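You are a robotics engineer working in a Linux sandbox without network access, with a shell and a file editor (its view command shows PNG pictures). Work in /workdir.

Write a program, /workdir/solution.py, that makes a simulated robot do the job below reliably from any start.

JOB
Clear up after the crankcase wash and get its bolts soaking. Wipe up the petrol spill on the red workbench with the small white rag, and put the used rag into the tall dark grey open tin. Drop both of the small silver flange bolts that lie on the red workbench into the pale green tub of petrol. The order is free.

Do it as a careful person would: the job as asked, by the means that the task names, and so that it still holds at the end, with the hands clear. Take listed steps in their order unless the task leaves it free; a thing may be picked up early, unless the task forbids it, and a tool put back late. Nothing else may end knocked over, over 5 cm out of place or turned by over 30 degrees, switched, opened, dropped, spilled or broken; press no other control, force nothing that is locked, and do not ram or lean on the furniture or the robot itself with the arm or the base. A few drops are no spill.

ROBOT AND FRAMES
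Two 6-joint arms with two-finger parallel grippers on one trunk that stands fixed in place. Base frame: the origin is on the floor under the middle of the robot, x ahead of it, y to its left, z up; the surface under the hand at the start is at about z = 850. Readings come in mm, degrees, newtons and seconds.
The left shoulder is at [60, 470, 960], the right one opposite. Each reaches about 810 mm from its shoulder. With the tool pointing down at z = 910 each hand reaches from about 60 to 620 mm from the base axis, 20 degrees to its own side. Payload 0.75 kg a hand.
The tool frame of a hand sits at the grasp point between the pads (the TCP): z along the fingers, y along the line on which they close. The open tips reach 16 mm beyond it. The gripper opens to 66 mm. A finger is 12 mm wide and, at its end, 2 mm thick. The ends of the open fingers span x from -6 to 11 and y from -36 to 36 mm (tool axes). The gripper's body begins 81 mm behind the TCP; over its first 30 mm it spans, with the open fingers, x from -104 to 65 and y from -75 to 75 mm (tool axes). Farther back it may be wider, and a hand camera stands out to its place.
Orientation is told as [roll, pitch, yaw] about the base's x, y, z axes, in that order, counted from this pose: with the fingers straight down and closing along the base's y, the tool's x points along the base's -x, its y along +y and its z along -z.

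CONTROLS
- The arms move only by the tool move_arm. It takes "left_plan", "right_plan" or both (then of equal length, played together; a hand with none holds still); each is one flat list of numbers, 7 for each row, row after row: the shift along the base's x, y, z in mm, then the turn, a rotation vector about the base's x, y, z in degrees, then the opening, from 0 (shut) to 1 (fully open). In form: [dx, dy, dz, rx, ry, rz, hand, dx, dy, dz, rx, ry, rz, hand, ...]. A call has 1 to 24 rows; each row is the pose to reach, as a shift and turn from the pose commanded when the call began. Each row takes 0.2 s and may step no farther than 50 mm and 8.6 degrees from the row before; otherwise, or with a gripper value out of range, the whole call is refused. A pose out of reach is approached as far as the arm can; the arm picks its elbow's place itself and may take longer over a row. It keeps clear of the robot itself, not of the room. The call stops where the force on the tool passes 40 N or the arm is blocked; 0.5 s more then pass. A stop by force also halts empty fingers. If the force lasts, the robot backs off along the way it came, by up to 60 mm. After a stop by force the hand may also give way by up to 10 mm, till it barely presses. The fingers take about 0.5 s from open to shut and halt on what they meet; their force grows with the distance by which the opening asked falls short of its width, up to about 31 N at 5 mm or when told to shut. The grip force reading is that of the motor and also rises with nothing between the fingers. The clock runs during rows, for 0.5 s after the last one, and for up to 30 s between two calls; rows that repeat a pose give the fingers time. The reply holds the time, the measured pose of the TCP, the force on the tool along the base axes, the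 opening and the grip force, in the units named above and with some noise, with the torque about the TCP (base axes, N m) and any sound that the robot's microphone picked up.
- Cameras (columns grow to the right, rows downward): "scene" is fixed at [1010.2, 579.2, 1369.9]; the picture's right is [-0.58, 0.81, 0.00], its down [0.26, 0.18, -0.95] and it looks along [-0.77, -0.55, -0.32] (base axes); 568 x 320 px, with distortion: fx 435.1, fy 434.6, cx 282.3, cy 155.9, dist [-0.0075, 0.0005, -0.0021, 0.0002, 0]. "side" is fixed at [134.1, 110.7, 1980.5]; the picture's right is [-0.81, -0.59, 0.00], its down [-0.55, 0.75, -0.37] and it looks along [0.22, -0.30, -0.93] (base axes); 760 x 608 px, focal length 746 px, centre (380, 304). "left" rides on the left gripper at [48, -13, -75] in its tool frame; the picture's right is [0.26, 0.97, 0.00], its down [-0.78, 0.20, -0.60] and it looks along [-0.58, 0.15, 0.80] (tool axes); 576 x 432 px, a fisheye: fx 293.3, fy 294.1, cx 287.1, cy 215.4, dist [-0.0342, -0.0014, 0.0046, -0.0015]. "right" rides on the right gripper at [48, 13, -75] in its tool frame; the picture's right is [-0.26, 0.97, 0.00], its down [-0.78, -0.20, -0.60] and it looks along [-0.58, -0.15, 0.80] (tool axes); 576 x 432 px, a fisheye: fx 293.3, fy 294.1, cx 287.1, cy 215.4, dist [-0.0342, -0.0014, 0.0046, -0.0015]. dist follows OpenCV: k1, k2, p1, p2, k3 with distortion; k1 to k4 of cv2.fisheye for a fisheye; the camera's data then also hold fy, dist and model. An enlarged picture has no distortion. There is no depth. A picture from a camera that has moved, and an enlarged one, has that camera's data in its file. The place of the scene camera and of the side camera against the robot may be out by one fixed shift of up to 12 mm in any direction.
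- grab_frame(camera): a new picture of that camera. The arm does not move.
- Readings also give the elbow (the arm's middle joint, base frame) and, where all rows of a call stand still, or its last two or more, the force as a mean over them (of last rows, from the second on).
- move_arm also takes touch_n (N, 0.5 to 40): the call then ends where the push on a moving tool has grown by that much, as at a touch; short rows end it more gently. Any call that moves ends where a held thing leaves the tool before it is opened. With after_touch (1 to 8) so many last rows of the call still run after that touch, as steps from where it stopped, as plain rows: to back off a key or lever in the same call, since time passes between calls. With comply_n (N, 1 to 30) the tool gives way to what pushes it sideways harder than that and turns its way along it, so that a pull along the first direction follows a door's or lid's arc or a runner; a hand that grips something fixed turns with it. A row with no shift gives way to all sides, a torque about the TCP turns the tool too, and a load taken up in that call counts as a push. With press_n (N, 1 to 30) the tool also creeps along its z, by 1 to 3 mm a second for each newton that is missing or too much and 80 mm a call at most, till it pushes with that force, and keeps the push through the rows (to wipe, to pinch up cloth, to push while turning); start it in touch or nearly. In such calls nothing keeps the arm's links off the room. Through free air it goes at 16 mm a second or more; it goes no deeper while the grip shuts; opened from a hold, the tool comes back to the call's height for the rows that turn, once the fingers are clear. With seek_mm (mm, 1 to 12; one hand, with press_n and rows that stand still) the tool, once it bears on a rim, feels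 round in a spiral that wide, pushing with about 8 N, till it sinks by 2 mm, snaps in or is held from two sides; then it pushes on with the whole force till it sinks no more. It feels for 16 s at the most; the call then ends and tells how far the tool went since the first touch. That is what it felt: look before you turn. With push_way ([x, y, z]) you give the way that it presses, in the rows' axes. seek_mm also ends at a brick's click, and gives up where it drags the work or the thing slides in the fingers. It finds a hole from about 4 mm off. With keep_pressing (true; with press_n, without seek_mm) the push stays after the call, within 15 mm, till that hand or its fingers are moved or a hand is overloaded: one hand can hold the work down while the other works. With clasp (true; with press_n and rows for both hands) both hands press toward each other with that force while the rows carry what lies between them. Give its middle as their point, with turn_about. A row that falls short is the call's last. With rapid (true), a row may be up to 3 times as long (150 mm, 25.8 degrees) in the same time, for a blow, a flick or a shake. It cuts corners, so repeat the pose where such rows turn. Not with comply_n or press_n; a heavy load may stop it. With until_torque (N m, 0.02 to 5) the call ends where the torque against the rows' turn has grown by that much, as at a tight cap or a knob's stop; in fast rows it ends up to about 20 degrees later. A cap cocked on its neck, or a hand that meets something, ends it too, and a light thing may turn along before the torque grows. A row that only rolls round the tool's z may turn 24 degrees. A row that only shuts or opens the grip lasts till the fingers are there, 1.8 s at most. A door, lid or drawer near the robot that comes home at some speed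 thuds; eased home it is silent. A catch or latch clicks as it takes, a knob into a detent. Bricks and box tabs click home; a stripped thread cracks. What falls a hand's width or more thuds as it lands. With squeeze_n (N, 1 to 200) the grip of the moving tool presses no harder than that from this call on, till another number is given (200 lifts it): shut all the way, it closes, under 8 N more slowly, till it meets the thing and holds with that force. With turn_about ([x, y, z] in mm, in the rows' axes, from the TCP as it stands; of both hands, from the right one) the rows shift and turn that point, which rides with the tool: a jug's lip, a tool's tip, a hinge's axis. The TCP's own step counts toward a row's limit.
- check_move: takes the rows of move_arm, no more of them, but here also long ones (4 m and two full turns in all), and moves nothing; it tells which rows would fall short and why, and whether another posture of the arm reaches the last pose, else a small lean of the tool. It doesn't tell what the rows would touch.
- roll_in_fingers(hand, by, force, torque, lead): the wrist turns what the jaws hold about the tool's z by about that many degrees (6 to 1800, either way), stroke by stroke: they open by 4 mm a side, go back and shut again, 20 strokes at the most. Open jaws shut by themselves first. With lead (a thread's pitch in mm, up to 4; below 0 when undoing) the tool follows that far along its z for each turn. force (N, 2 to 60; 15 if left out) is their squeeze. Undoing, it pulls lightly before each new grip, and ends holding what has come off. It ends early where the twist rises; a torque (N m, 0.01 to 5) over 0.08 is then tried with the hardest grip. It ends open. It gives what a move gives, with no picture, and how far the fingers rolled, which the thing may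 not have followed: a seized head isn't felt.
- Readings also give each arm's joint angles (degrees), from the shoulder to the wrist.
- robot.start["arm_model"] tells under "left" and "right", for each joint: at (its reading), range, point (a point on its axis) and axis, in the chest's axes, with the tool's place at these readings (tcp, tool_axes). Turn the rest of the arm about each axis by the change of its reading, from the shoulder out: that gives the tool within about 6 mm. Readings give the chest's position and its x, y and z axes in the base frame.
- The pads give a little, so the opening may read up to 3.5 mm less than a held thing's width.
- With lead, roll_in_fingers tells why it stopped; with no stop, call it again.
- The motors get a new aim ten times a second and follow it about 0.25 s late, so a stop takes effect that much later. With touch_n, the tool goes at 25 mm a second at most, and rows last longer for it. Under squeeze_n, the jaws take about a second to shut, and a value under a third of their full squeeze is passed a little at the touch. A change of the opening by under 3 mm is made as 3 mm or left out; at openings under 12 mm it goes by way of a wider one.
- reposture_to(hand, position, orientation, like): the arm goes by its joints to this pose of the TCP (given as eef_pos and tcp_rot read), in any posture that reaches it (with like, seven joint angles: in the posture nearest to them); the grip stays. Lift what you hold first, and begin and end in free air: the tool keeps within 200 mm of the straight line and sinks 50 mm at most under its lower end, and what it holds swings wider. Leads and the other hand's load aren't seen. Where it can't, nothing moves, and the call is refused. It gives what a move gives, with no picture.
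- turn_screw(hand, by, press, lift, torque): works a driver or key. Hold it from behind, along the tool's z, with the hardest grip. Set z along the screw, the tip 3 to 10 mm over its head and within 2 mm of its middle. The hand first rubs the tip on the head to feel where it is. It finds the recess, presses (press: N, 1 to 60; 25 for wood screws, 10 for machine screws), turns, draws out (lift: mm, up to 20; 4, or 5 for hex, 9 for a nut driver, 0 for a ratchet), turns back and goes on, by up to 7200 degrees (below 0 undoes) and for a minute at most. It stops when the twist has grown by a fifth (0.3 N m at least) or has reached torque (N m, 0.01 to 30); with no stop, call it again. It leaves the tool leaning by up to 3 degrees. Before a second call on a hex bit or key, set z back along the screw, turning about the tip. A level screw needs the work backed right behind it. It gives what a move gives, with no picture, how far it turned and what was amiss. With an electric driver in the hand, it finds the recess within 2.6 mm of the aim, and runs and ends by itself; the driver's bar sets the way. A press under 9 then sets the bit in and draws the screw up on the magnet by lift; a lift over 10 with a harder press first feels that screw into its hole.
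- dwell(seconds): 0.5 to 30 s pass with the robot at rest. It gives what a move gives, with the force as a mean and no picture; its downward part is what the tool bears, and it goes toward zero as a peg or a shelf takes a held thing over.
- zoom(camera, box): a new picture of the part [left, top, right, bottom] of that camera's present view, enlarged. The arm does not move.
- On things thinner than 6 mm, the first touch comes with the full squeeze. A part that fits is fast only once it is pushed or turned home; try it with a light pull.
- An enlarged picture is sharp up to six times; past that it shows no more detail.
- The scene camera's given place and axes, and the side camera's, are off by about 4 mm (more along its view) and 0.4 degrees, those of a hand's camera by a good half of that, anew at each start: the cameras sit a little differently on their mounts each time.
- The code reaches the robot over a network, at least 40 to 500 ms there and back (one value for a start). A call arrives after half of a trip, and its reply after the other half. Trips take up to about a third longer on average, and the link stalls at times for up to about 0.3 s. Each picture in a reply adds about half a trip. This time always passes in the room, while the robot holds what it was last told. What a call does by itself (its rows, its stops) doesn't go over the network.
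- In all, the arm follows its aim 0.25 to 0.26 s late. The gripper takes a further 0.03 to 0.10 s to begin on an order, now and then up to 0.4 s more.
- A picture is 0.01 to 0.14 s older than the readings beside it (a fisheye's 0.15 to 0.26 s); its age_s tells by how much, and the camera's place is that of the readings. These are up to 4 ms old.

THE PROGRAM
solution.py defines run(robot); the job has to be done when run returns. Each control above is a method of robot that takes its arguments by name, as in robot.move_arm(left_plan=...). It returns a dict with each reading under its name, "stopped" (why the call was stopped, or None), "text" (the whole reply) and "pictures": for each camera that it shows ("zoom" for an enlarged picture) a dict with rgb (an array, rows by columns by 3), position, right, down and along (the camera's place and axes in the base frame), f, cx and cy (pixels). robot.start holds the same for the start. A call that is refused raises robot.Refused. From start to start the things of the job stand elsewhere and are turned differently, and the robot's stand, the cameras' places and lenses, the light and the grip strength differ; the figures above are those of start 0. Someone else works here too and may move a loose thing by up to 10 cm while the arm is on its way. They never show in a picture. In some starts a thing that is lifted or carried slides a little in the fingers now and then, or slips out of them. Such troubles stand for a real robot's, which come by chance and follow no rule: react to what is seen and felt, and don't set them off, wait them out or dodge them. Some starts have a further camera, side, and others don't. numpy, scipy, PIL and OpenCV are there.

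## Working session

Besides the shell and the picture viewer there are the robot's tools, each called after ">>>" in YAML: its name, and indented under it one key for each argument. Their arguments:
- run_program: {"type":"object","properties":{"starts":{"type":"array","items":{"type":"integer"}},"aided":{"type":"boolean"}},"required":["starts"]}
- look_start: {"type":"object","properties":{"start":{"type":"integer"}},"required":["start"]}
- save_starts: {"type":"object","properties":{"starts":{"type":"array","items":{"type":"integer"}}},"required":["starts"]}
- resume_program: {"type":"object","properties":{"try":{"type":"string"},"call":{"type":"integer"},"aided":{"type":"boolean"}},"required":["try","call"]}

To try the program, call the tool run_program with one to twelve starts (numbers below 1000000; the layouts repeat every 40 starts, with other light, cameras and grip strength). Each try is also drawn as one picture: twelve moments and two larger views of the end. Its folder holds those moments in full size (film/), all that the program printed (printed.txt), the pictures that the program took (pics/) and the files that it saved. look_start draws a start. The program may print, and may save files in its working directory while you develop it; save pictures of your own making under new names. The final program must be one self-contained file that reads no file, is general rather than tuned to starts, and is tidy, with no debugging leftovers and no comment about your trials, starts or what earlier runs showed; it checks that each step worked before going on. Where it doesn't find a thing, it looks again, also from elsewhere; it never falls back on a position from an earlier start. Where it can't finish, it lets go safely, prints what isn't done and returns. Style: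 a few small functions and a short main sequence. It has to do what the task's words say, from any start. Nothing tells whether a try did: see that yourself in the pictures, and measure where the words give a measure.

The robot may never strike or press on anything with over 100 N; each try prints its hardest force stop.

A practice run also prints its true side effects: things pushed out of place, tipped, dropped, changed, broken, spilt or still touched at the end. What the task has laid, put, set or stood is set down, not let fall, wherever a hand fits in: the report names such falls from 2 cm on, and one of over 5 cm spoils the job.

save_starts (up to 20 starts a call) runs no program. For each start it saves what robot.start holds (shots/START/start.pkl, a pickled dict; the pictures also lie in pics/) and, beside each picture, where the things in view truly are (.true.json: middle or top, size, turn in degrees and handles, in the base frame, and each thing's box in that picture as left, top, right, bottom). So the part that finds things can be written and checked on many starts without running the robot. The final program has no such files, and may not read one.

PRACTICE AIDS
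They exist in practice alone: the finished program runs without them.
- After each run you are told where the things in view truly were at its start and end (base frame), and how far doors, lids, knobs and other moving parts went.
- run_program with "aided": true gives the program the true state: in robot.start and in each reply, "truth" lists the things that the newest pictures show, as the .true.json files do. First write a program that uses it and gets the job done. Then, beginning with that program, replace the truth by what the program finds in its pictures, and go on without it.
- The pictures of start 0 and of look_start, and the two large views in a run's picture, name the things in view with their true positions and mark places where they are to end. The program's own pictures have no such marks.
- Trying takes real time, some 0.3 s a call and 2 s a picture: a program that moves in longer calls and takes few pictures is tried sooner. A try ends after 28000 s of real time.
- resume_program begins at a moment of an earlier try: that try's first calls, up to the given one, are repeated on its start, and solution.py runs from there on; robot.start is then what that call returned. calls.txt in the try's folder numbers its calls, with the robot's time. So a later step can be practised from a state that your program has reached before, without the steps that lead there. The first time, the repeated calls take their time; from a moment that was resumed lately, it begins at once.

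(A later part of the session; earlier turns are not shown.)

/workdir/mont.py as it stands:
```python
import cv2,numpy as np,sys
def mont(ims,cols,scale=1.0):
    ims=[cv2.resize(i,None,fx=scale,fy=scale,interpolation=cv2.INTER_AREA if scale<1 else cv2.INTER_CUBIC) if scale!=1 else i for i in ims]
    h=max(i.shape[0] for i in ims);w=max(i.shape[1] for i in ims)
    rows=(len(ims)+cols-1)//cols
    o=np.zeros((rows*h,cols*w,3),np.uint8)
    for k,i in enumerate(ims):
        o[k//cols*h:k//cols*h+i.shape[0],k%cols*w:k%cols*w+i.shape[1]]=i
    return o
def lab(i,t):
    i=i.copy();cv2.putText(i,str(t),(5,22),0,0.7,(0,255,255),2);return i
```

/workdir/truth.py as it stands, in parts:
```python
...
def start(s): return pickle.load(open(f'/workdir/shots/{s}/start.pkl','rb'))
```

>>> run_program:
  starts: [0]
  aided: true

```text
start 0: the program ran to its end; ended at 16 s after 18 calls; force stops 0; side effects: none; picture: runs/002_start0/film.png
truly, at the start (base frame, mm): white rag middle [590.0, -119.0, 850.0], its own corners [[651.0, -162.0, 851.0], [627.0, -82.0, 850.0], [548.0, -85.0, 850.0], [530.0, -140.0, 850.0]], 100% lying open; waste petrol tin middle [420.0, -363.0, 925.0], turned 2.0 degrees; short flange bolt middle [417.0, -61.0, 857.0], turned -116.0 degrees; pale green tub middle [338.0, 88.0, 893.0], turned -176.0 degrees; medium flange bolt middle [316.0, -250.0, 856.0], turned -153.0 degrees; lid middle [520.0, 470.0, 1065.0], turned 90.0 degrees; motor oil bottle middle [520.0, 470.0, 961.0], turned 90.0 degrees; air valve middle [462.0, -501.0, 976.0], turned to 0.0 degrees (shut 0.0, open 90.0); measuring jug middle [530.0, 310.0, 922.0], turned -70.0 degrees; degreaser spray trigger middle [520.0, 124.0, 1075.0], turned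 to -0.0 degrees (shut 0.0, open 20.0); degreaser spray middle [520.0, 160.0, 985.0], turned 90.0 degrees
truly, at the end (base frame, mm): white rag middle [590.0, -119.0, 850.0], its own corners [[651.0, -162.0, 851.0], [627.0, -82.0, 850.0], [548.0, -85.0, 850.0], [530.0, -140.0, 850.0]], 100% lying open; waste petrol tin middle [420.0, -363.0, 925.0], turned 2.0 degrees; short flange bolt middle [417.0, -61.0, 857.0], turned -116.0 degrees; pale green tub middle [338.0, 88.0, 893.0], turned -176.0 degrees; medium flange bolt middle [316.0, -250.0, 856.0], turned -153.0 degrees; valve cover middle [685.0, -93.0, 865.0], turned 100.0 degrees; chrome collar middle [510.0, 20.0, 860.0], turned 90.0 degrees; magneto cover middle [616.0, -288.0, 870.0], turned 95.0 degrees; lid middle [520.0, 470.0, 1065.0], turned 90.0 degrees; pink tyre lever middle [773.0, -206.0, 856.0], turned 98.0 degrees; tee-handle wrench middle [815.0, -164.0, 857.0], turned 103.0 degrees; clutch push rod middle [800.0, -235.0, 855.0], turned 98.0 degrees; degreaser spray trigger middle [520.0, 124.0, 1075.0], turned to -0.0 degrees (shut 0.0, open 20.0); degreaser spray middle [520.0, 160.0, 985.0], turned 90.0 degrees; motor oil bottle middle [520.0, 470.0, 961.0], turned 90.0 degrees; orange drift punch middle [876.0, -119.0, 859.0], turned 94.0 degrees
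truly, parts that move: air valve turns from 0 (shut) to 90 (open) degrees: 0 at the start, 0 to 0 on the way, 0 at the end; degreaser spray trigger turns from 0 (shut) to 20 (open) degrees: -0 at the start, -0 to -0 on the way, -0 at the end
ze': [42.0, 11.0, 13.0], 'yaw': -153.0, 'tilt': 1, 'foot_top_z': [850.0, 863.0]}, {'name': 'valve cover', 'centre': [685.0, -93.0, 865.0], 'size': [118.0, 78.0, 31.0], 'yaw': 100.0, 'tilt': 0, 'foot_top_z': [850.0, 881.0]}, {'name': 'chrome collar', 'centre': [510.0, 20.0, 860.0], 'size': [62.0, 62.0, 20.0], 'yaw': 90.0, 'tilt': 0, 'foot_top_z': [850.0, 870.0]}, {'name': 'magneto cover', 'centre': [616.0, -288.0, 870.0], 'size': [164.0, 125.0, 41.0], 'yaw': 95.0, 'tilt': 0, 'foot_top_z': [850.0, 891.0]}, {'name': 'lid', 'centre': [520.0, 470.0, 1065.0], 'size': [40.0, 40.0, 22.0], 'yaw': 90.0, 'tilt': 0, 'foot_top_z': [1054.0, 1076.0]}, {'name': 'pink tyre lever', 'centre': [773.0, -206.0, 856.0], 'size': [218.0, 16.0, 12.0], 'yaw': 98.0, 'tilt': 0, 'foot_top_z': [850.0, 862.0]}, {'name': 'tee-handle wrench', 'centre': [815.0, -164.0, 857.0], 'size': [287.0, 130.0, 14.0], 'yaw': 103.0, 'tilt': 0, 'foot_top_z': [850.0, 864.0]}, {'name': 'clutch push rod', 'centre': [800.0, -235.0, 855.0], 'size': [200.0, 11.0, 11.0], 'yaw': 98.0, 'tilt': 0, 'foot_top_z': [850.0, 861.0]}, {'name': 'degreaser spray trigger', 'centre': [520.0, 124.0, 1075.0], 'handles': [[520.0, 117.0, 1070.0]], 'moves': 'turns', 'axis': [1.0, 0.0, 0.0], 'pivot': [520.0, 128.0, 1098.0], 'now': -0.0, 'shut_open': [0.0, 20.0]}, {'name': 'degreaser spray', 'centre': [520.0, 160.0, 985.0], 'size': [111.0, 58.0, 270.0], 'yaw': 90.0, 'tilt': 0, 'foot_top_z': [850.0, 1120.0]}, {'name': 'motor oil bottle', 'centre': [520.0, 470.0, 961.0], 'size': [117.0, 58.0, 223.0], 'yaw': 90.0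, 'tilt': 0, 'foot_top_z': [850.0, 1073.0]}, {'name': 'orange drift punch', 'centre': [876.0, -119.0, 859.0], 'size': [302.0, 34.0, 18.0], 'yaw': 94.0, 'tilt': 0, 'foot_top_z': [850.0, 868.0]}], 'pictures': {}}
t: 15.4
left_eef_pos: [300.3, 470.1, 1157.6]
left_tcp_rot: [-0.1, 0.5, 0.0]
left_force: [0.0, 1.0, 0.4]
left_mean force: [0.28, 0.33, 0.1]
left_torque: [0.05, 0.01, 0.01]
left_width: 66.0
left_finger_force: 0.1
left_joint angles: [-0.1, -19.3, 0.0, 90.9, 0.1, 108.9, -0.2]
left_elbow: [17.0, 469.9, 1262.9]
right_eef_pos: [573.4, -123.7, 946.5]
right_tcp_rot: [0.4, -24.0, 32.9]
right_force: [-16.4, -10.8, -1.3]
right_mean force: [-16.66, -10.43, -1.53]
right_torque: [-0.29, 0.3, -0.01]
right_width: 66.0
right_finger_force: 0.1
right_joint angles: [34.0, 40.1, 0.0, 54.1, -0.1, 61.8, 1.0]
right_elbow: [258.0, -336.0, 1151.1]
chest position: [-0.0, -0.1, 960.1]
chest axes: [[1.0, 0.0, 0.0], [0.0, 1.0, 0.0], [0.0, 0.0, 1.0]]
```

```bash
cd /workdir; ls runs/002_start0 runs/002_start0/*/; cat runs/002_start0/calls.txt | cut -c1-200; grep -v "^left_" runs/002_start0/printed.txt | cut -c1-700 | head -70
```

```text
runs/002_start0:
calls.txt
film
film.png
log.pkl
pics
printed.txt
solution.py

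runs/002_start0/film/:
00_0s.png
01_0s.png
02_5s.png
03_5s.png
04_5s.png
05_5s.png
06_11s.png
07_11s.png
08_11s.png
09_11s.png
10_16s.png
11_16s.png

runs/002_start0/pics/:
000_left.json
000_left.png
000_right.json
000_right.png
000_scene.json
000_scene.png
000_side.json
000_side.png
002_right.json
002_right.png
004_right.json
004_right.png
007_right.json
007_right.png
009_right.json
009_right.png
011_right.json
011_right.png
014_right.json
014_right.png
016_right.json
016_right.png
017_zoom.json
017_zoom.png
018_zoom.json
018_zoom.png
1 1.5 s move_arm
2 1.7 s grab_frame
3 3.4 s move_arm
4 3.6 s grab_frame
5 5.0 s move_arm
6 5.2 s grab_frame
7 6.9 s move_arm
8 7.1 s grab_frame
9 8.4 s move_arm
10 8.6 s grab_frame
11 10.7 s move_arm
12 10.9 s grab_frame
13 12.9 s move_arm
14 13.2 s grab_frame
15 13.5 s zoom
16 13.9 s zoom
17 14.2 s check_move
18 15.4 s dwell
cmd [ 300. -200. 1150.] [-0.3  0.2  0.1] -> [297.0, -201.4, 1150.9] [-0.3, 0.0, 0.2] [-4.3, -6.1, -3.1] None [] 1.3
t: 1.5
right_eef_pos: [297.0, -201.4, 1150.9]
right_tcp_rot: [-0.3, 0.0, 0.2]
right_force: [-4.3, -6.1, -3.1]
right_torque: [-0.26, 0.37, 0.08]
right_width: 66.0
right_finger_force: 0.1
right_joint angles: [48.7, 2.7, 0.0, 69.1, -0.2, 108.4, 48.4]
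right_elbow: [109.0, -415.1, 1257.1]
right joints allow a turn about the tool's z of: [120.0, -220.0]
chest position: [-0.0, -0.1, 960.1]
chest axes: [[1.0, 0.0, 0.0], [0.0, 1.0, 0.0], [0.0, 0.0, 1.0]]
['stopped', 'text', 't', 'left_eef_pos', 'left_tcp_rot', 'left_force', 'left_torque', 'left_width', 'left_finger_force', 'left_joint angles', 'left_elbow', 'right_eef_pos', 'right_tcp_rot', 'right_force', 'right_torque', 'right_width', 'right_finger_force', 'right_joint angles', 'right_elbow', "right joints allow a turn about the tool's z of", 'chest position', 'chest axes', 'truth', 'pictures']
taken ['stopped', 'text', 'taken', 'truth', 'pictures']
cmd [ 380. -150. 1050.] [-0.3  0.2  0.1] -> [376.4, -155.0, 1049.8] [-0.6, 0.3, 0.1] [-12.6, -11.3, -6.0] None [] 1.4
cmd [ 400. -150.  950.] [-0.3  0.2  0.1] -> [398.4, -150.2, 953.3] [-0.1, -0.2, 0.1] [0.9, 1.8, 5.0] None [] 1.2
cmd [ 316. -250.  950.] [-0.3  0.2  0.1] -> [317.4, -247.7, 945.0] [-1.1, 1.0, 0.1] [10.3, 10.1, 0.8] None [] 1.3
cmd [ 316. -250.  900.] [-0.3  0.2  0.1] -> [315.2, -250.1, 906.0] [0.1, -0.4, 0.1] [0.5, 1.0, 7.1] None [] 1.1
cmd [ 380. -100. 1050.] [-0.3  0.2  0.1] -> [379.2, -104.6, 1048.5] [-0.2, -0.1, 0.2] [-13.5, -16.3, -8.6] None [] 1.8
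cmd [ 580. -120.  950.] [  0. -25.  33.] -> [572.2, -125.0, 946.5] [0.3, -23.8, 32.8] [-18.4, -11.8, -1.8] None [] 1.7
2.59 times; it has an f, cx and cy of its own {'position': array([ 504.9, -153.5,  995.5]), 'right': array([-0.3295,  0.9376,  0.1115]), 'down': array([0.508 , 0.0765, 0.8579]), 'along': array([ 0.7958,  0.3394, -0.5015]), 'f': 758.6, 'cx': 284.9, 'cy': 406.7, 'age_s': 0.226} (576, 576, 3)
3.96 times; it has an f, cx and cy of its own {'position': array([1010.2,  579.2, 1369.9]), 'right': array([-0.581 ,  0.8139,  0.    ]), 'down': array([ 0.2572,  0.1836, -0.9488]), 'along': array([-0.7722, -0.5512, -0.316 ]), 'f': 1723.4, 'cx': 610.7, 'cy': -175.0, 'age_s': 0.084} (319, 568, 3)
{'stopped': None, 'text': 'right hand would fall short: row 1 (row 1: the arm is stretched; short by 70.0 mm and 0.0 degrees; no clear posture reaches the last pose from here)', 'right hand would fall short': 'row 1 (row 1: the arm is stretched; short by 70.0 mm and 0.0 degrees; no clear posture reaches the last pose from here)', 'truth': [{'name': 'white rag', 'centre': [590.0, -119.0, 850.0], 'corners': [[525.0, -136.0, 850.0], [643.0, -166.0, 850.0], [633.0, -87.0, 850.0], [558.0, -78.0, 850.0]], 'top_z': 851.0, 'own_corners': [[651.0, -162.0, 851.0], [627.0, -82.0, 850.0], [548.0, -85.0, 850.0], [530.0, -140.0, 850.0]], 'lies_open': 1.0}, {'name': 'waste petrol tin', 'centre': [420.0, -3
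t: 15.4
right_eef_pos: [573.4, -123.7, 946.5]
right_tcp_rot: [0.4, -24.0, 32.9]
right_force: [-16.4, -10.8, -1.3]
right_mean force: [-16.66, -10.43, -1.53]
right_torque: [-0.29, 0.3, -0.01]
right_width: 66.0
right_finger_force: 0.1
right_joint angles: [34.0, 40.1, 0.0, 54.1, -0.1, 61.8, 1.0]
right_elbow: [258.0, -336.0, 1151.1]
chest position: [-0.0, -0.1, 960.1]
chest axes: [[1.0, 0.0, 0.0], [0.0, 1.0, 0.0], [0.0, 0.0, 1.0]]
```

```bash
cd /workdir; python3 -c "
from mont import *
import pickle
L=pickle.load(open('runs/002_start0/log.pkl','rb'))
ims=[lab(p['rgb'][:,:,::-1].copy(),i) for i,o in enumerate(L) for p in o['pictures'].values()]
cv2.imwrite('v/a.jpg',mont(ims,3),[1,93])
"
```

```text
(no output)
```

View /workdir/v/a.jpg

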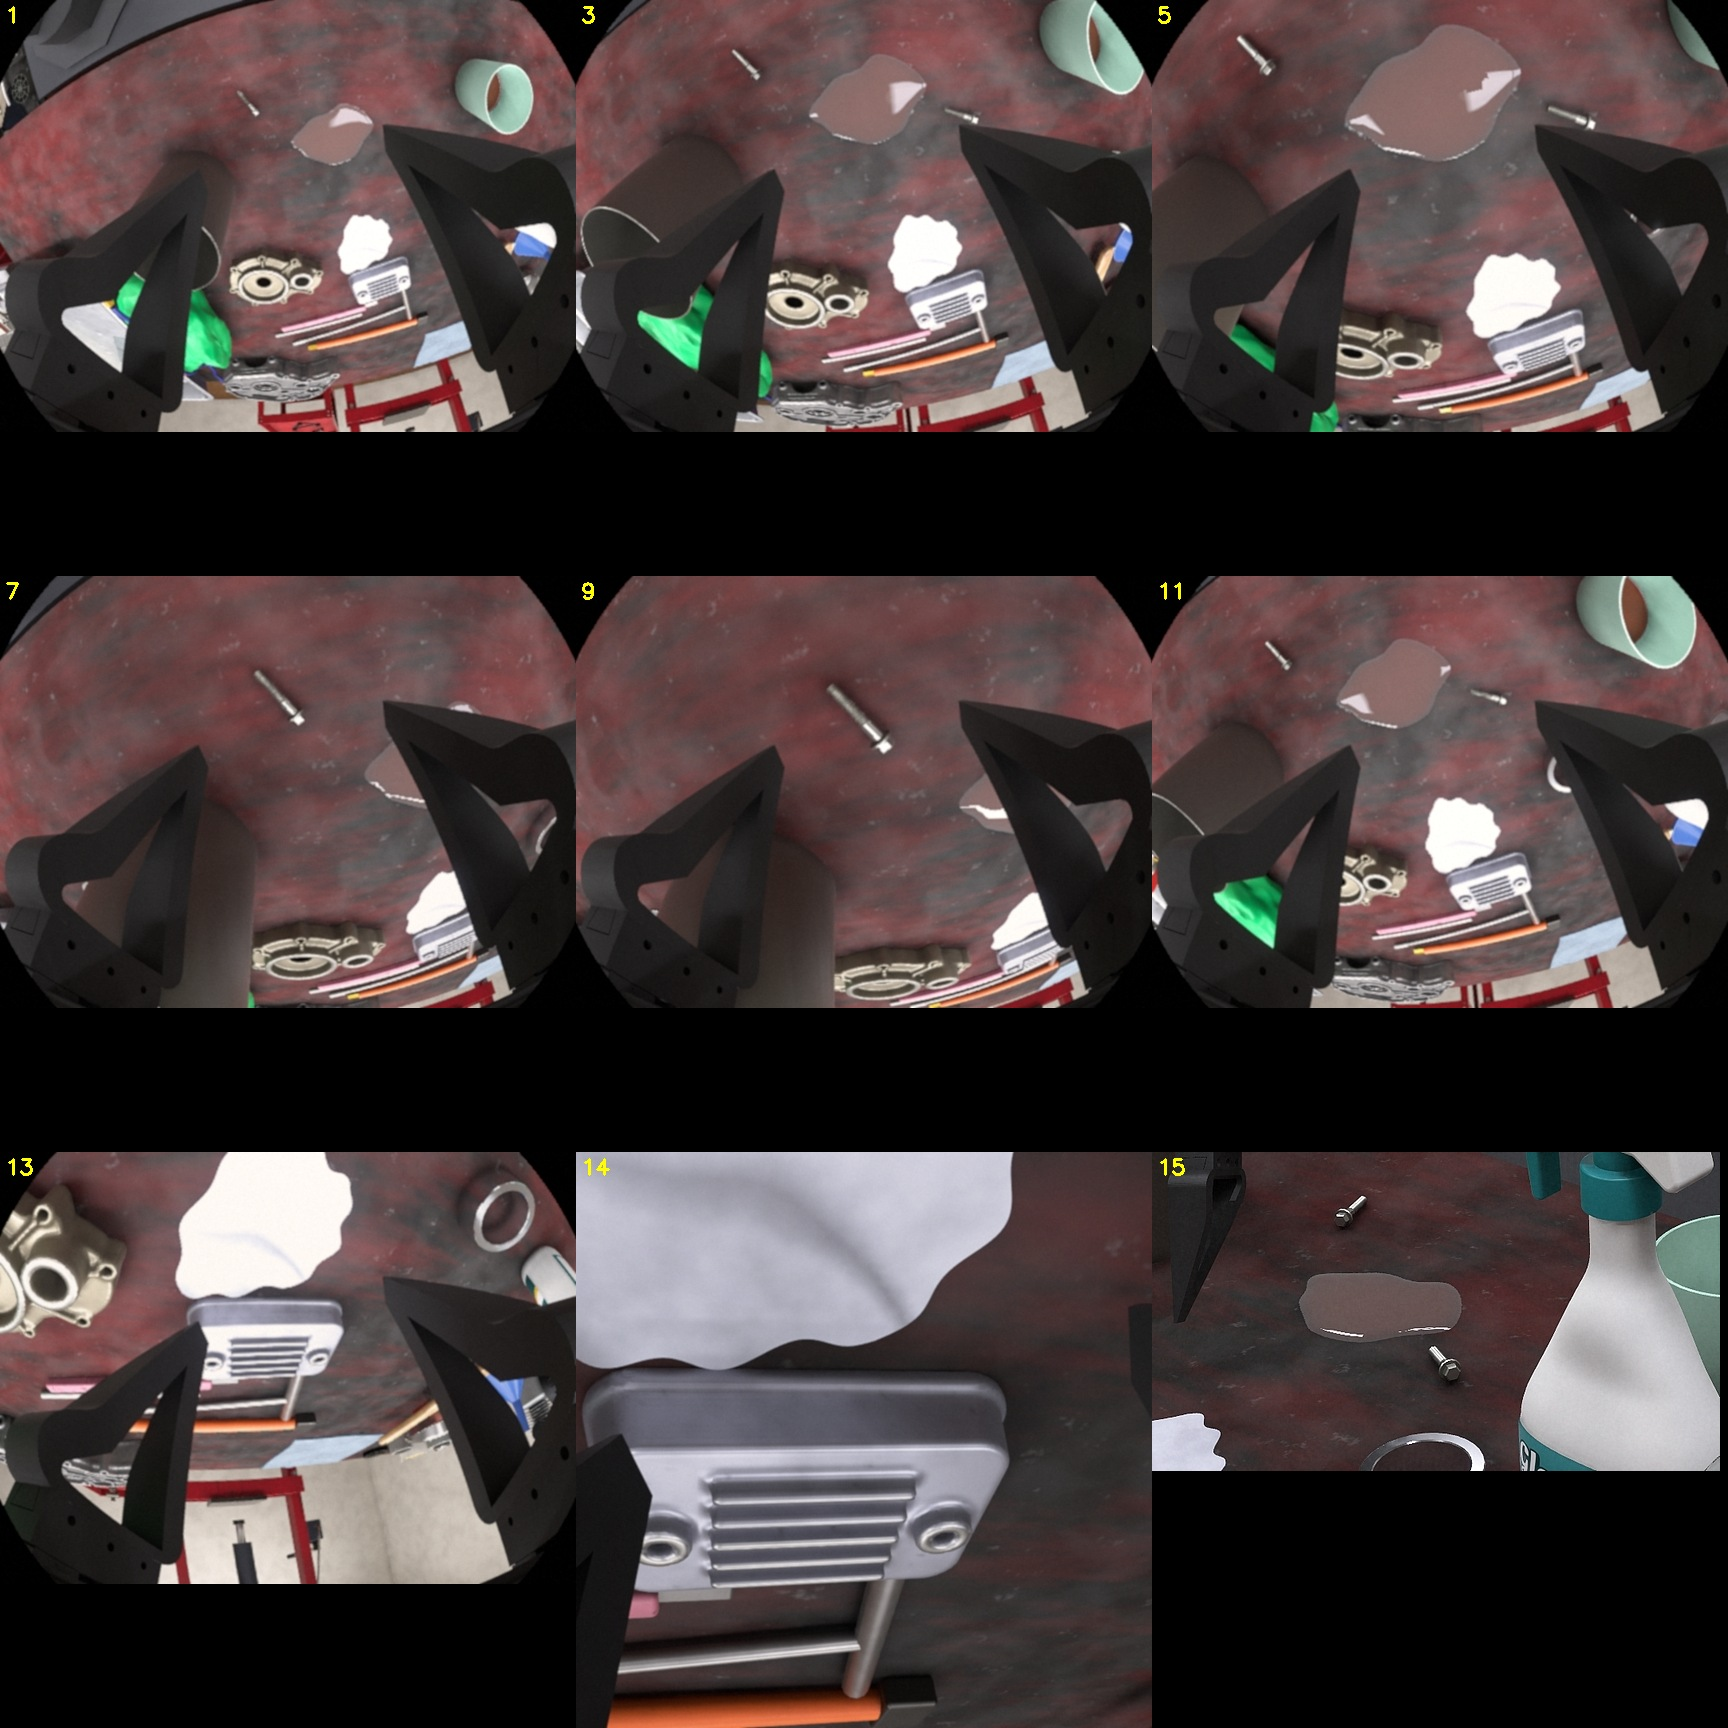

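```bash
cd /workdir; cat > geo.py <<'E'
import numpy as np, cv2
from scipy.spatial.transform import Rotation as Rot
from scipy.optimize import least_squares
Z=850.
class Cam:
    def __init__(s,p):
        s.rgb=p['rgb'];s.pos=np.array(p['position'],float)
        s.R=Rot.from_matrix(np.array([p['right'],p['down'],p['along']],float).T).as_matrix()
        s.f=np.array([p['f'],p.get('fy',p['f'])]);s.c=np.array([p['cx'],p['cy']]);s.model=p.get('model');s.d=np.array(p.get('dist',[0]*5),float)
    def project(s,P):
        q=(np.asarray(P,float)-s.pos)@s.R
        x,y,z=q[...,0],q[...,1],q[...,2]
        if s.model=='fisheye':
            r=np.hypot(x,y)+1e-9;t=np.arctan2(r,z);k=s.d;t2=t*t
            g=t*(1+t2*(k[0]+t2*(k[1]+t2*(k[2]+t2*k[3]))))/r
            g=np.where(t<1.4,g,1e3)
            u=np.stack([x*g,y*g],-1)
        else:
            z=np.maximum(z,1e-3);x=x/z;y=y/z;r2=np.minimum(x*x+y*y,2);k=s.d
            g=1+r2*(k[0]+r2*(k[1]+r2*k[4]))
            u=np.stack([x*g+2*k[2]*x*y+k[3]*(r2+2*x*x),y*g+k[2]*(r2+2*y*y)+2*k[3]*x*y],-1)
        return u*s.f+s.c
    def rays(s,uv):
        u=(np.asarray(uv,float)-s.c)/s.f
        if s.model=='fisheye':
            r=np.linalg.norm(u,axis=-1,keepdims=True)+1e-9;t=r.copy();k=s.d
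            for _ in range(8):
                t2=t*t;t=r/(1+t2*(k[0]+t2*(k[1]+t2*(k[2]+t2*k[3]))))
            q=np.concatenate([u/r*np.sin(t),np.cos(t)],-1)
        else:
            v=cv2.undistortPoints(u.reshape(-1,1,2),np.eye(3),s.d).reshape(u.shape)
            q=np.concatenate([v,np.ones_like(v[...,:1])],-1);q/=np.linalg.norm(q,axis=-1,keepdims=True)
        return q@s.R.T
    def hit(s,uv,z=Z):
        r=s.rays(uv);return s.pos+r*((z-s.pos[2])/r[...,2:])
    def ortho(s,x0,x1,y0,y1,res=1.,z=Z,img=None):
        X,Y=np.meshgrid(np.arange(x0,x1,res),np.arange(y0,y1,res),indexing='ij')
        uv=s.project(np.stack([X,Y,np.full_like(X,z)],-1)).astype(np.float32)
        return cv2.remap(s.rgb if img is None else img,uv[...,0],uv[...,1],cv2.INTER_LINEAR)
E
cat > t1.py <<'E'
from geo import *;from truth import *;from mont import *
import pickle
L=pickle.load(open('runs/002_start0/log.pkl','rb'))
st=start(0);side=Cam(st['pictures']['side'])
B=(150.,750.,-450.,250.)
ims=[side.ortho(*B),Cam(st['pictures']['scene']).ortho(*B)]
cams=[Cam(st['pictures']['right'])]+[Cam(o['pictures']['right']) for o in L if 'right' in o['pictures']]
ims+=[c.ortho(*B) for c in cams[:4]]
cv2.imwrite('v/a.jpg',mont(ims,3,0.9)[:,:,::-1],[1,93])
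sift=cv2.SIFT_create(contrastThreshold=0.01)
def feat(im):
    f=im.astype(np.float32);g=np.log(f[...,1]+8)
    g=cv2.GaussianBlur(g,(0,0),1)-cv2.GaussianBlur(g,(0,0),12)
    g=np.clip(128+g*400,0,255).astype(np.uint8)
    k,d=sift.detectAndCompute(g,None)
    return np.array([[B[0]+p.pt[1],B[2]+p.pt[0],Z] for p in k]),d
P0,d0=feat(ims[0])
for c in cams:
    P,d=feat(c.ortho(*B))
    m=[a for a,b in cv2.BFMatcher().knnMatch(d,d0,2) if a.distance<0.8*b.distance]
    a=P[[x.queryIdx for x in m]];b=P0[[x.trainIdx for x in m]]
    ok=np.linalg.norm(a-b,axis=1)<80;a=a[ok];b=b[ok]
    H,inl=cv2.findHomography(a[:,:2],b[:,:2],cv2.RANSAC,2.);inl=inl.ravel()>0
    uv=c.project(a[inl]);b=b[inl];p0=c.pos.copy();R0=c.R.copy()
    def f(x):
        c.pos=p0+x[:3];c.R=Rot.from_rotvec(x[3:],degrees=True).as_matrix()@R0
        return (c.project(b)-uv).ravel()
    r=least_squares(f,np.zeros(6),loss='soft_l1');f(r.x)
    print(p0,len(m),inl.sum(),r.x.round(1),np.std(r.fun).round(2))
E
python3 t1.py
```

```text
[ 242.8 -289.2 1292.2] 123 49 [  4.4 -15.2   4.5   3.2   1.2   3.3] 0.42
[ 249.2 -187.2 1225.1] 210 76 [  7.1 -17.1   6.4   3.3   2.2   2.6] 0.51
[ 329.6 -140.9 1124.4] 176 65 [ 6.6 -9.9  4.9  2.7  1.9  1.7] 0.61
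[ 351.2 -137.5 1027.1] 131 43 [ 7.3 -8.3  6.1  2.7  1.9  0.7] 0.74
[ 270.3 -234.3 1020.3] 118 48 [10.2 -7.2  5.4  3.1  2.1  0.3] 0.81
[ 267.3 -237.3  979.9] 84 14 [ 3.3  2.6 -3.3 -2.4 -0.6  0.1] 1.51
[ 332.3  -90.5 1124.2] 200 63 [  7.1 -10.6   3.5   2.4   2.1   2.1] 0.61
[ 504.8 -153.5  995.5] 53 11 [ 23.1 -24.4   3.8   6.2   5.5   2. ] 1.55
```

View /workdir/v/a.jpg

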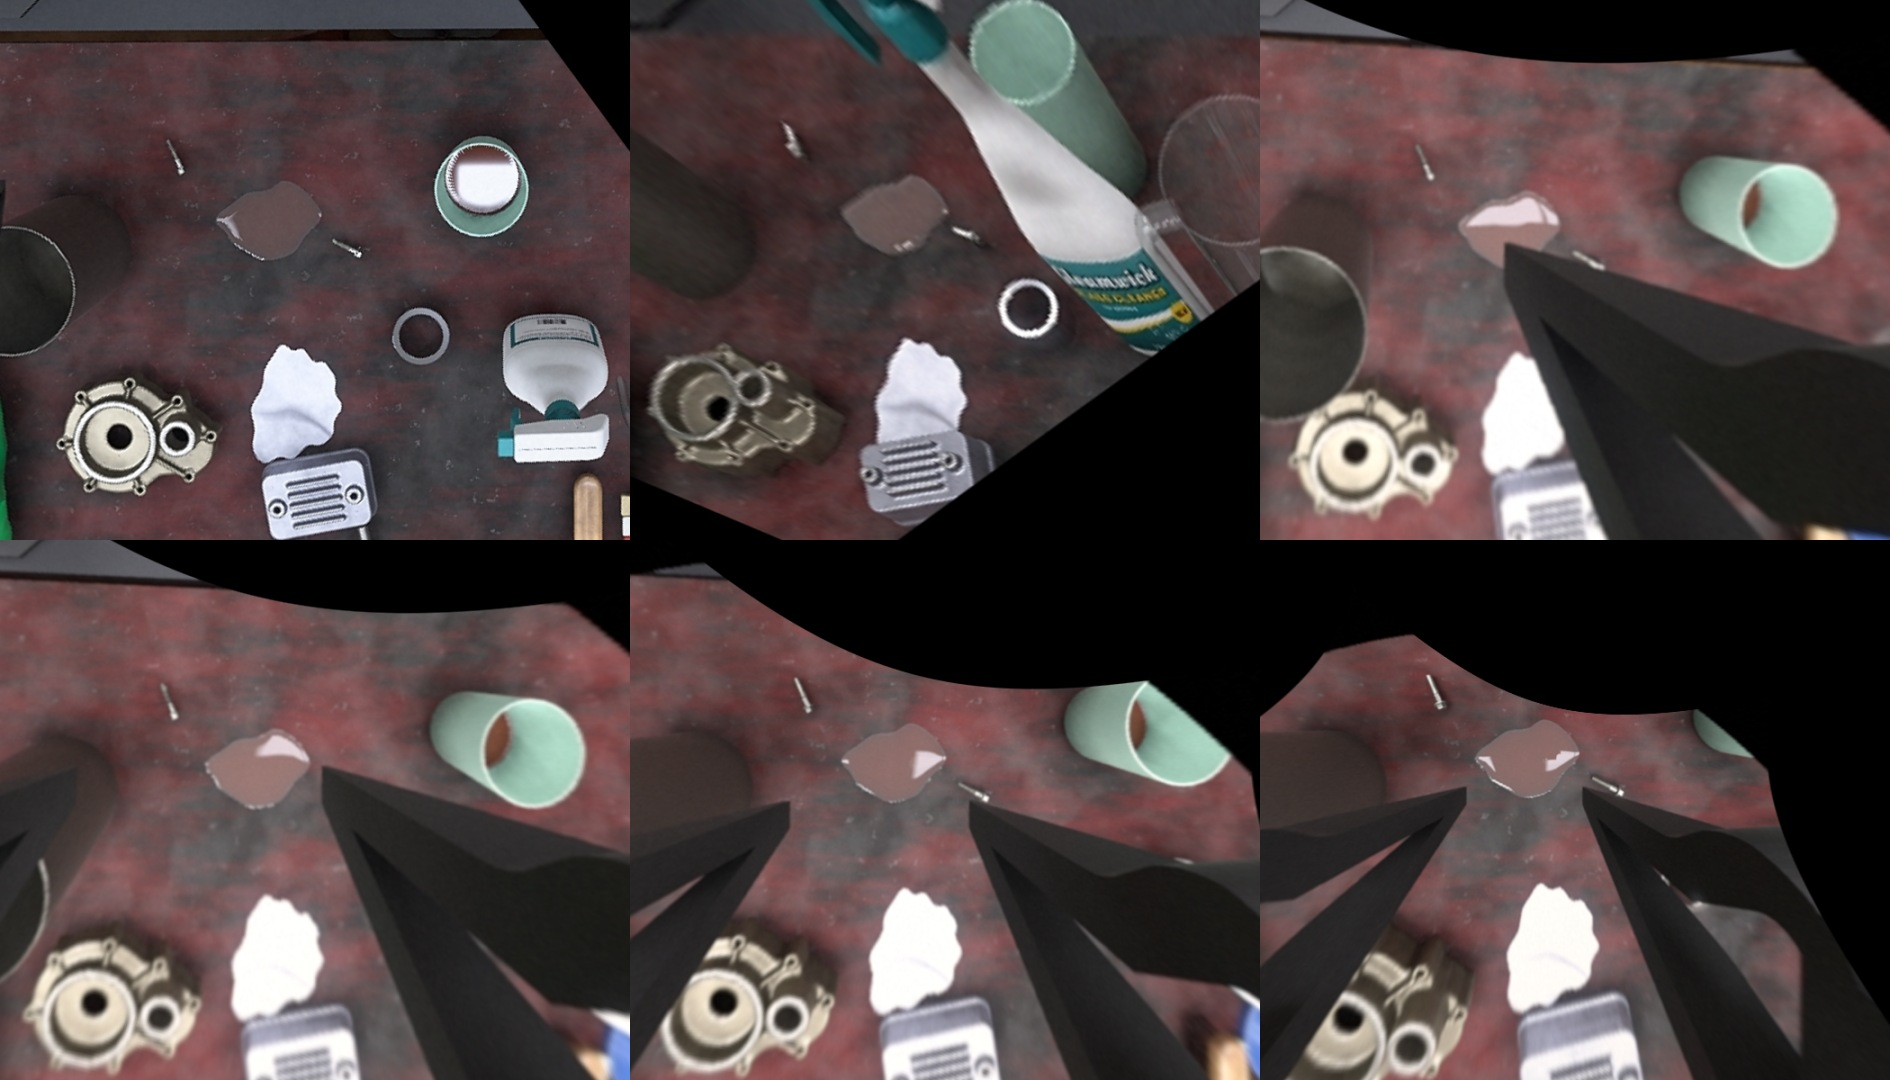

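```bash
cd /workdir; cat > exp_head.py <<'E'
import numpy as np, pickle, time, cv2
from scipy.spatial.transform import Rotation as Rot
LOG=[]
def rot(r): return Rot.from_euler('xyz',r,degrees=True)
def ori(az,tilt,roll=0): return Rot.from_euler('zyz',[roll,-tilt,az],degrees=True)
def tr(o,name):
    return [t for t in o.get('truth',[]) if name in t['name']]
class A:
    def __init__(s,robot,h):
        s.r=robot;s.h=h;s.p=np.array(robot.start[h+'_eef_pos'],float);s.R=rot(robot.start[h+'_tcp_rot']);s.g=1.0
    def go(s,p=None,R=None,g=None,step=40,hold=0,**kw):
        p=np.array(s.p if p is None else p,float);R=s.R if R is None else R;g=s.g if g is None else g
        rv=(R*s.R.inv()).as_rotvec(degrees=True);d=p-s.p
        n=max(1,int(np.ceil(max(np.linalg.norm(d)/step,np.linalg.norm(rv)/8))))
        rows=[]
        for i in list(range(1,n+1))+[n]*hold: rows+=list(d*i/n)+list(rv*i/n)+[g]
        o=s.r.move_arm(**{s.h+'_plan':[float(x) for x in rows]},**kw)
        s.p=p;s.R=R;s.g=g;s.o=o
        print(o['t'],'cmd',p.round(1),R.as_euler('xyz',degrees=True).round(1),g,kw,'->',o[s.h+'_eef_pos'],o[s.h+'_tcp_rot'],'F',o[s.h+'_force'],'w',o[s.h+'_width'],o[s.h+'_finger_force'],o['stopped'])
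        ex={k:v for k,v in o.items() if not k.startswith(('left','right','chest')) and k not in('t','text','truth','pictures','stopped')}
        if ex: print('    ',ex)
        return o
def snap(robot,cam,box=None):
    o=robot.zoom(camera=cam,box=box) if box else robot.grab_frame(camera=cam)
    LOG.append(o);print('pic',len(LOG)-1,cam,[{k:v for k,v in t.items() if k not in('name','box')} for t in tr(o,'rag')])
    pickle.dump(LOG,open('log.pkl','wb'))
    return o
E
cat exp_head.py > solution.py; cat >> solution.py <<'E'
def run(robot):
    a=A(robot,'right')
    SB=[60,215,220,305]
    a.go([450,-180,1080],ori(33,10))
    a.go([585,-122,920],ori(33,20),g=0.7)
    a.go([585,-122,880],step=15)
    snap(robot,'right');snap(robot,'scene',SB)
    o=a.go([585,-122,845],step=5,touch_n=5);print(o['text'])
    snap(robot,'right');snap(robot,'scene',SB)
    o=a.go(hold=4,press_n=6);print(o['text'])
    o=a.go(g=0,hold=5,press_n=6);print(o['text'])
    snap(robot,'right');snap(robot,'scene',SB)
    a.go(a.p+[-10,-5,60],step=15)
    snap(robot,'right');snap(robot,'scene',SB)
    a.go(a.p+[-40,-5,60],step=15)
    snap(robot,'right');snap(robot,'scene',[60,150,260,305])
E
cat > showlog.py <<'E'
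from mont import *
import pickle,sys,glob
d=sys.argv[1] if len(sys.argv)>1 and sys.argv[1]!='-' else sorted(glob.glob('runs/*'))[-1]
L=pickle.load(open(d+'/log.pkl','rb'))
ims=[lab(p['rgb'][:,:,::-1].copy(),i) for i,o in enumerate(L) for p in o['pictures'].values()]
ims=[cv2.resize(i,None,fx=min(576/i.shape[1],432/i.shape[0]),fy=min(576/i.shape[1],432/i.shape[0]),interpolation=cv2.INTER_AREA) for i in ims]
if len(sys.argv)>2: ims=eval('ims['+sys.argv[2]+']')
cv2.imwrite('v/a.jpg',mont(ims,4,0.75),[1,90])
E
```

```text
(no output)
```

>>> run_program:
  starts: [0]
  aided: true

```text
start 0: the program ran to its end; ended at 19 s after 18 calls; force stops 0; side effects: none; picture: runs/003_start0/film.png
truly, at the start (base frame, mm): white rag middle [590.0, -119.0, 850.0], its own corners [[651.0, -162.0, 851.0], [627.0, -82.0, 850.0], [548.0, -85.0, 850.0], [530.0, -140.0, 850.0]], 100% lying open; waste petrol tin middle [420.0, -363.0, 925.0], turned 2.0 degrees; short flange bolt middle [417.0, -61.0, 857.0], turned -116.0 degrees; pale green tub middle [338.0, 88.0, 893.0], turned -176.0 degrees; medium flange bolt middle [316.0, -250.0, 856.0], turned -153.0 degrees; lid middle [520.0, 470.0, 1065.0], turned 90.0 degrees; motor oil bottle middle [520.0, 470.0, 961.0], turned 90.0 degrees; air valve middle [462.0, -501.0, 976.0], turned to 0.0 degrees (shut 0.0, open 90.0); measuring jug middle [530.0, 310.0, 922.0], turned -70.0 degrees; degreaser spray trigger middle [520.0, 124.0, 1075.0], turned to -0.0 degrees (shut 0.0, open 20.0); degreaser spray middle [520.0, 160.0, 985.0], turned 90.0 degrees
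truly, at the end (base frame, mm): white rag middle [578.0, -97.0, 850.0], its own corners [[634.0, -147.0, 851.0], [619.0, -64.0, 850.0], [539.0, -60.0, 850.0], [516.0, -113.0, 850.0]], 100% lying open; waste petrol tin middle [420.0, -363.0, 925.0], turned 2.0 degrees; short flange bolt middle [417.0, -61.0, 857.0], turned -116.0 degrees; pale green tub middle [338.0, 88.0, 893.0], turned -176.0 degrees; medium flange bolt middle [316.0, -250.0, 856.0], turned -153.0 degrees; valve cover middle [685.0, -93.0, 865.0], turned 100.0 degrees; chrome collar middle [510.0, 20.0, 860.0], turned 90.0 degrees; magneto cover middle [616.0, -288.0, 870.0], turned 95.0 degrees; lid middle [520.0, 470.0, 1065.0], turned 90.0 degrees; pink tyre lever middle [773.0, -206.0, 856.0], turned 98.0 degrees; degreaser spray trigger middle [520.0, 124.0, 1075.0], turned to -0.0 degrees (shut 0.0, open 20.0); tee-handle wrench middle [815.0, -164.0, 857.0], turned 103.0 degrees; degreaser spray middle [520.0, 160.0, 985.0], turned 90.0 degrees; clutch push rod middle [800.0, -235.0, 855.0], turned 98.0 degrees; motor oil bottle middle [520.0, 470.0, 961.0], turned 90.0 degrees; orange drift punch middle [876.0, -119.0, 859.0], turned 94.0 degrees
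truly, parts that move: air valve turns from 0 (shut) to 90 (open) degrees: 0 at the start, 0 to 0 on the way, 0 at the end; degreaser spray trigger turns from 0 (shut) to 20 (open) degrees: -0 at the start, -0 to -0 on the way, -0 at the end
 [0.3, -21.1, 33.0]
right_force: [-8.5, -6.8, 11.1]
right_mean force: [-11.44, -8.48, 11.05]
right_torque: [-0.17, 0.47, 0.0]
right_width: 0.0
right_finger_force: 20.7
right_joint angles: [33.3, 51.3, 0.0, 47.7, 0.3, 59.9, 0.1]
right_elbow: [287.1, -321.1, 1100.9]
right joints allow a turn about the tool's z of: [170.0, -170.0]
chest position: [-0.2, -0.1, 960.1]
chest axes: [[1.0, 0.0, 0.0002], [0.0, 1.0, 0.0], [-0.0002, 0.0, 1.0]]
pic 4 right [{'centre': [589.0, -92.0, 850.0], 'corners': [[523.0, -105.0, 850.0], [646.0, -140.0, 851.0], [633.0, -64.0, 850.0], [559.0, -50.0, 850.0]], 'top_z': 852.0, 'own_corners': [[646.0, -140.0, 851.0], [628.0, -58.0, 850.0], [548.0, -56.0, 850.0], [527.0, -110.0, 850.0]], 'lies_open': 1.0}]
pic 5 scene [{'centre': [589.0, -92.0, 850.0], 'corners': [[523.0, -105.0, 850.0], [638.0, -143.0, 850.0], [636.0, -70.0, 850.0], [559.0, -50.0, 850.0]], 'top_z': 852.0, 'own_corners': [[646.0, -140.0, 851.0], [628.0, -58.0, 850.0], [548.0, -56.0, 850.0], [527.0, -110.0, 850.0]], 'lies_open': 1.0}]
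15.6 cmd [ 575. -127.  905.] [  0. -20.  33.] 0 {} -> [578.7, -125.2, 880.8] [0.3, -17.1, 33.1] F [5.5, 2.1, -7.8] w 0.0 21.1 None
pic 6 right [{'centre': [578.0, -97.0, 850.0], 'corners': [[512.0, -108.0, 850.0], [627.0, -150.0, 850.0], [626.0, -77.0, 850.0], [551.0, -54.0, 850.0]], 'top_z': 851.0, 'own_corners': [[634.0, -147.0, 851.0], [619.0, -64.0, 850.0], [539.0, -60.0, 850.0], [516.0, -113.0, 850.0]], 'lies_open': 1.0}]
pic 7 scene [{'centre': [578.0, -97.0, 850.0], 'corners': [[512.0, -108.0, 850.0], [627.0, -150.0, 850.0], [626.0, -77.0, 850.0], [551.0, -54.0, 850.0]], 'top_z': 851.0, 'own_corners': [[634.0, -147.0, 851.0], [619.0, -64.0, 850.0], [539.0, -60.0, 850.0], [516.0, -113.0, 850.0]], 'lies_open': 1.0}]
18.1 cmd [ 535. -132.  965.] [  0. -20.  33.] 0 {} -> [544.9, -127.3, 950.7] [0.3, -17.9, 33.1] F [22.7, 13.9, 0.4] w 0.0 20.8 None
pic 8 right [{'centre': [578.0, -97.0, 850.0], 'corners': [[512.0, -108.0, 850.0], [627.0, -150.0, 850.0], [626.0, -77.0, 850.0], [551.0, -54.0, 850.0]], 'top_z': 851.0, 'own_corners': [[634.0, -147.0, 851.0], [619.0, -64.0, 850.0], [539.0, -60.0, 850.0], [516.0, -113.0, 850.0]], 'lies_open': 1.0}]
pic 9 scene [{'centre': [578.0, -97.0, 850.0], 'corners': [[512.0, -108.0, 850.0], [627.0, -150.0, 850.0], [626.0, -77.0, 850.0], [551.0, -54.0, 850.0]], 'top_z': 851.0, 'own_corners': [[634.0, -147.0, 851.0], [619.0, -64.0, 850.0], [539.0, -60.0, 850.0], [516.0, -113.0, 850.0]], 'lies_open': 1.0}]
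```

```bash
cd /workdir; python3 showlog.py; grep -v "^left_\|^chest\|^right_" $(ls -d runs/*|tail -1)/printed.txt | cut -c1-400
```

```text
2.1 cmd [ 450. -180. 1080.] [  0. -10.  33.] 1.0 {} -> [444.7, -184.1, 1080.8] [0.1, -9.4, 32.9] F [-14.3, -9.9, -7.6] w 66.0 0.1 None
4.0 cmd [ 585. -122.  920.] [  0. -20.  33.] 0.7 {} -> [580.0, -127.9, 916.1] [0.3, -19.0, 33.0] F [-19.8, -12.7, -1.8] w 46.0 0.0 None
5.3 cmd [ 585. -122.  880.] [  0. -20.  33.] 0.7 {} -> [584.2, -125.7, 880.2] [0.3, -19.9, 33.0] F [3.5, 2.1, 5.5] w 46.0 0.1 None
pic 0 right [{'centre': [590.0, -119.0, 850.0], 'corners': [[525.0, -136.0, 850.0], [643.0, -166.0, 850.0], [633.0, -87.0, 850.0], [558.0, -78.0, 850.0]], 'top_z': 851.0, 'own_corners': [[651.0, -162.0, 851.0], [627.0, -82.0, 850.0], [548.0, -85.0, 850.0], [530.0, -140.0, 850.0]], 'lies_open': 1.0}]
pic 1 scene [{'centre': [590.0, -119.0, 850.0], 'corners': [[525.0, -136.0, 850.0], [643.0, -166.0, 850.0], [633.0, -87.0, 850.0], [558.0, -78.0, 850.0]], 'top_z': 851.0, 'own_corners': [[651.0, -162.0, 851.0], [627.0, -82.0, 850.0], [548.0, -85.0, 850.0], [530.0, -140.0, 850.0]], 'lies_open': 1.0}]
7.7 cmd [ 585. -122.  845.] [  0. -20.  33.] 0.7 {'touch_n': 5} -> [583.9, -125.5, 868.8] [0.3, -19.8, 33.0] F [-9.2, -6.5, -0.8] w 46.0 0.0 stopped in row 5 (right hand): the force on the tool changed by as much as was asked; the commanded pose now lies on the row's line, as far along as the tool got
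     {'stopped in row 5 (right hand)': "the force on the tool changed by as much as was asked; the commanded pose now lies on the row's line, as far along as the tool got"}
t: 7.7
right joints allow a turn about the tool's z of: [170.0, -170.0]
stopped in row 5 (right hand): the force on the tool changed by as much as was asked; the commanded pose now lies on the row's line, as far along as the tool got
pic 2 right [{'centre': [590.0, -119.0, 850.0], 'corners': [[525.0, -135.0, 850.0], [650.0, -163.0, 851.0], [633.0, -88.0, 850.0], [558.0, -78.0, 850.0]], 'top_z': 851.0, 'own_corners': [[650.0, -163.0, 851.0], [627.0, -82.0, 850.0], [548.0, -85.0, 850.0], [529.0, -140.0, 850.0]], 'lies_open': 1.0}]
pic 3 scene [{'centre': [590.0, -119.0, 850.0], 'corners': [[525.0, -135.0, 850.0], [650.0, -163.0, 851.0], [633.0, -88.0, 850.0], [558.0, -78.0, 850.0]], 'top_z': 851.0, 'own_corners': [[650.0, -163.0, 851.0], [627.0, -82.0, 850.0], [548.0, -85.0, 850.0], [529.0, -140.0, 850.0]], 'lies_open': 1.0}]
10.1 cmd [ 585. -122.  845.] [  0. -20.  33.] 0.7 {'press_n': 6} -> [586.9, -122.3, 868.9] [0.3, -20.0, 33.0] F [-17.4, -11.8, 4.5] w 46.0 0.1 None
t: 10.1
right joints allow a turn about the tool's z of: [170.0, -170.0]
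13.2 cmd [ 585. -122.  845.] [  0. -20.  33.] 0 {'press_n': 6} -> [593.9, -117.7, 867.3] [0.3, -21.1, 33.0] F [-8.5, -6.8, 11.1] w 0.0 20.7 None
t: 13.2
right joints allow a turn about the tool's z of: [170.0, -170.0]
pic 4 right [{'centre': [589.0, -92.0, 850.0], 'corners': [[523.0, -105.0, 850.0], [646.0, -140.0, 851.0], [633.0, -64.0, 850.0], [559.0, -50.0, 850.0]], 'top_z': 852.0, 'own_corners': [[646.0, -140.0, 851.0], [628.0, -58.0, 850.0], [548.0, -56.0, 850.0], [527.0, -110.0, 850.0]], 'lies_open': 1.0}]
pic 5 scene [{'centre': [589.0, -92.0, 850.0], 'corners': [[523.0, -105.0, 850.0], [638.0, -143.0, 850.0], [636.0, -70.0, 850.0], [559.0, -50.0, 850.0]], 'top_z': 852.0, 'own_corners': [[646.0, -140.0, 851.0], [628.0, -58.0, 850.0], [548.0, -56.0, 850.0], [527.0, -110.0, 850.0]], 'lies_open': 1.0}]
15.6 cmd [ 575. -127.  905.] [  0. -20.  33.] 0 {} -> [578.7, -125.2, 880.8] [0.3, -17.1, 33.1] F [5.5, 2.1, -7.8] w 0.0 21.1 None
pic 6 right [{'centre': [578.0, -97.0, 850.0], 'corners': [[512.0, -108.0, 850.0], [627.0, -150.0, 850.0], [626.0, -77.0, 850.0], [551.0, -54.0, 850.0]], 'top_z': 851.0, 'own_corners': [[634.0, -147.0, 851.0], [619.0, -64.0, 850.0], [539.0, -60.0, 850.0], [516.0, -113.0, 850.0]], 'lies_open': 1.0}]
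pic 7 scene [{'centre': [578.0, -97.0, 850.0], 'corners': [[512.0, -108.0, 850.0], [627.0, -150.0, 850.0], [626.0, -77.0, 850.0], [551.0, -54.0, 850.0]], 'top_z': 851.0, 'own_corners': [[634.0, -147.0, 851.0], [619.0, -64.0, 850.0], [539.0, -60.0, 850.0], [516.0, -113.0, 850.0]], 'lies_open': 1.0}]
18.1 cmd [ 535. -132.  965.] [  0. -20.  33.] 0 {} -> [544.9, -127.3, 950.7] [0.3, -17.9, 33.1] F [22.7, 13.9, 0.4] w 0.0 20.8 None
pic 8 right [{'centre': [578.0, -97.0, 850.0], 'corners': [[512.0, -108.0, 850.0], [627.0, -150.0, 850.0], [626.0, -77.0, 850.0], [551.0, -54.0, 850.0]], 'top_z': 851.0, 'own_corners': [[634.0, -147.0, 851.0], [619.0, -64.0, 850.0], [539.0, -60.0, 850.0], [516.0, -113.0, 850.0]], 'lies_open': 1.0}]
pic 9 scene [{'centre': [578.0, -97.0, 850.0], 'corners': [[512.0, -108.0, 850.0], [627.0, -150.0, 850.0], [626.0, -77.0, 850.0], [551.0, -54.0, 850.0]], 'top_z': 851.0, 'own_corners': [[634.0, -147.0, 851.0], [619.0, -64.0, 850.0], [539.0, -60.0, 850.0], [516.0, -113.0, 850.0]], 'lies_open': 1.0}]
```

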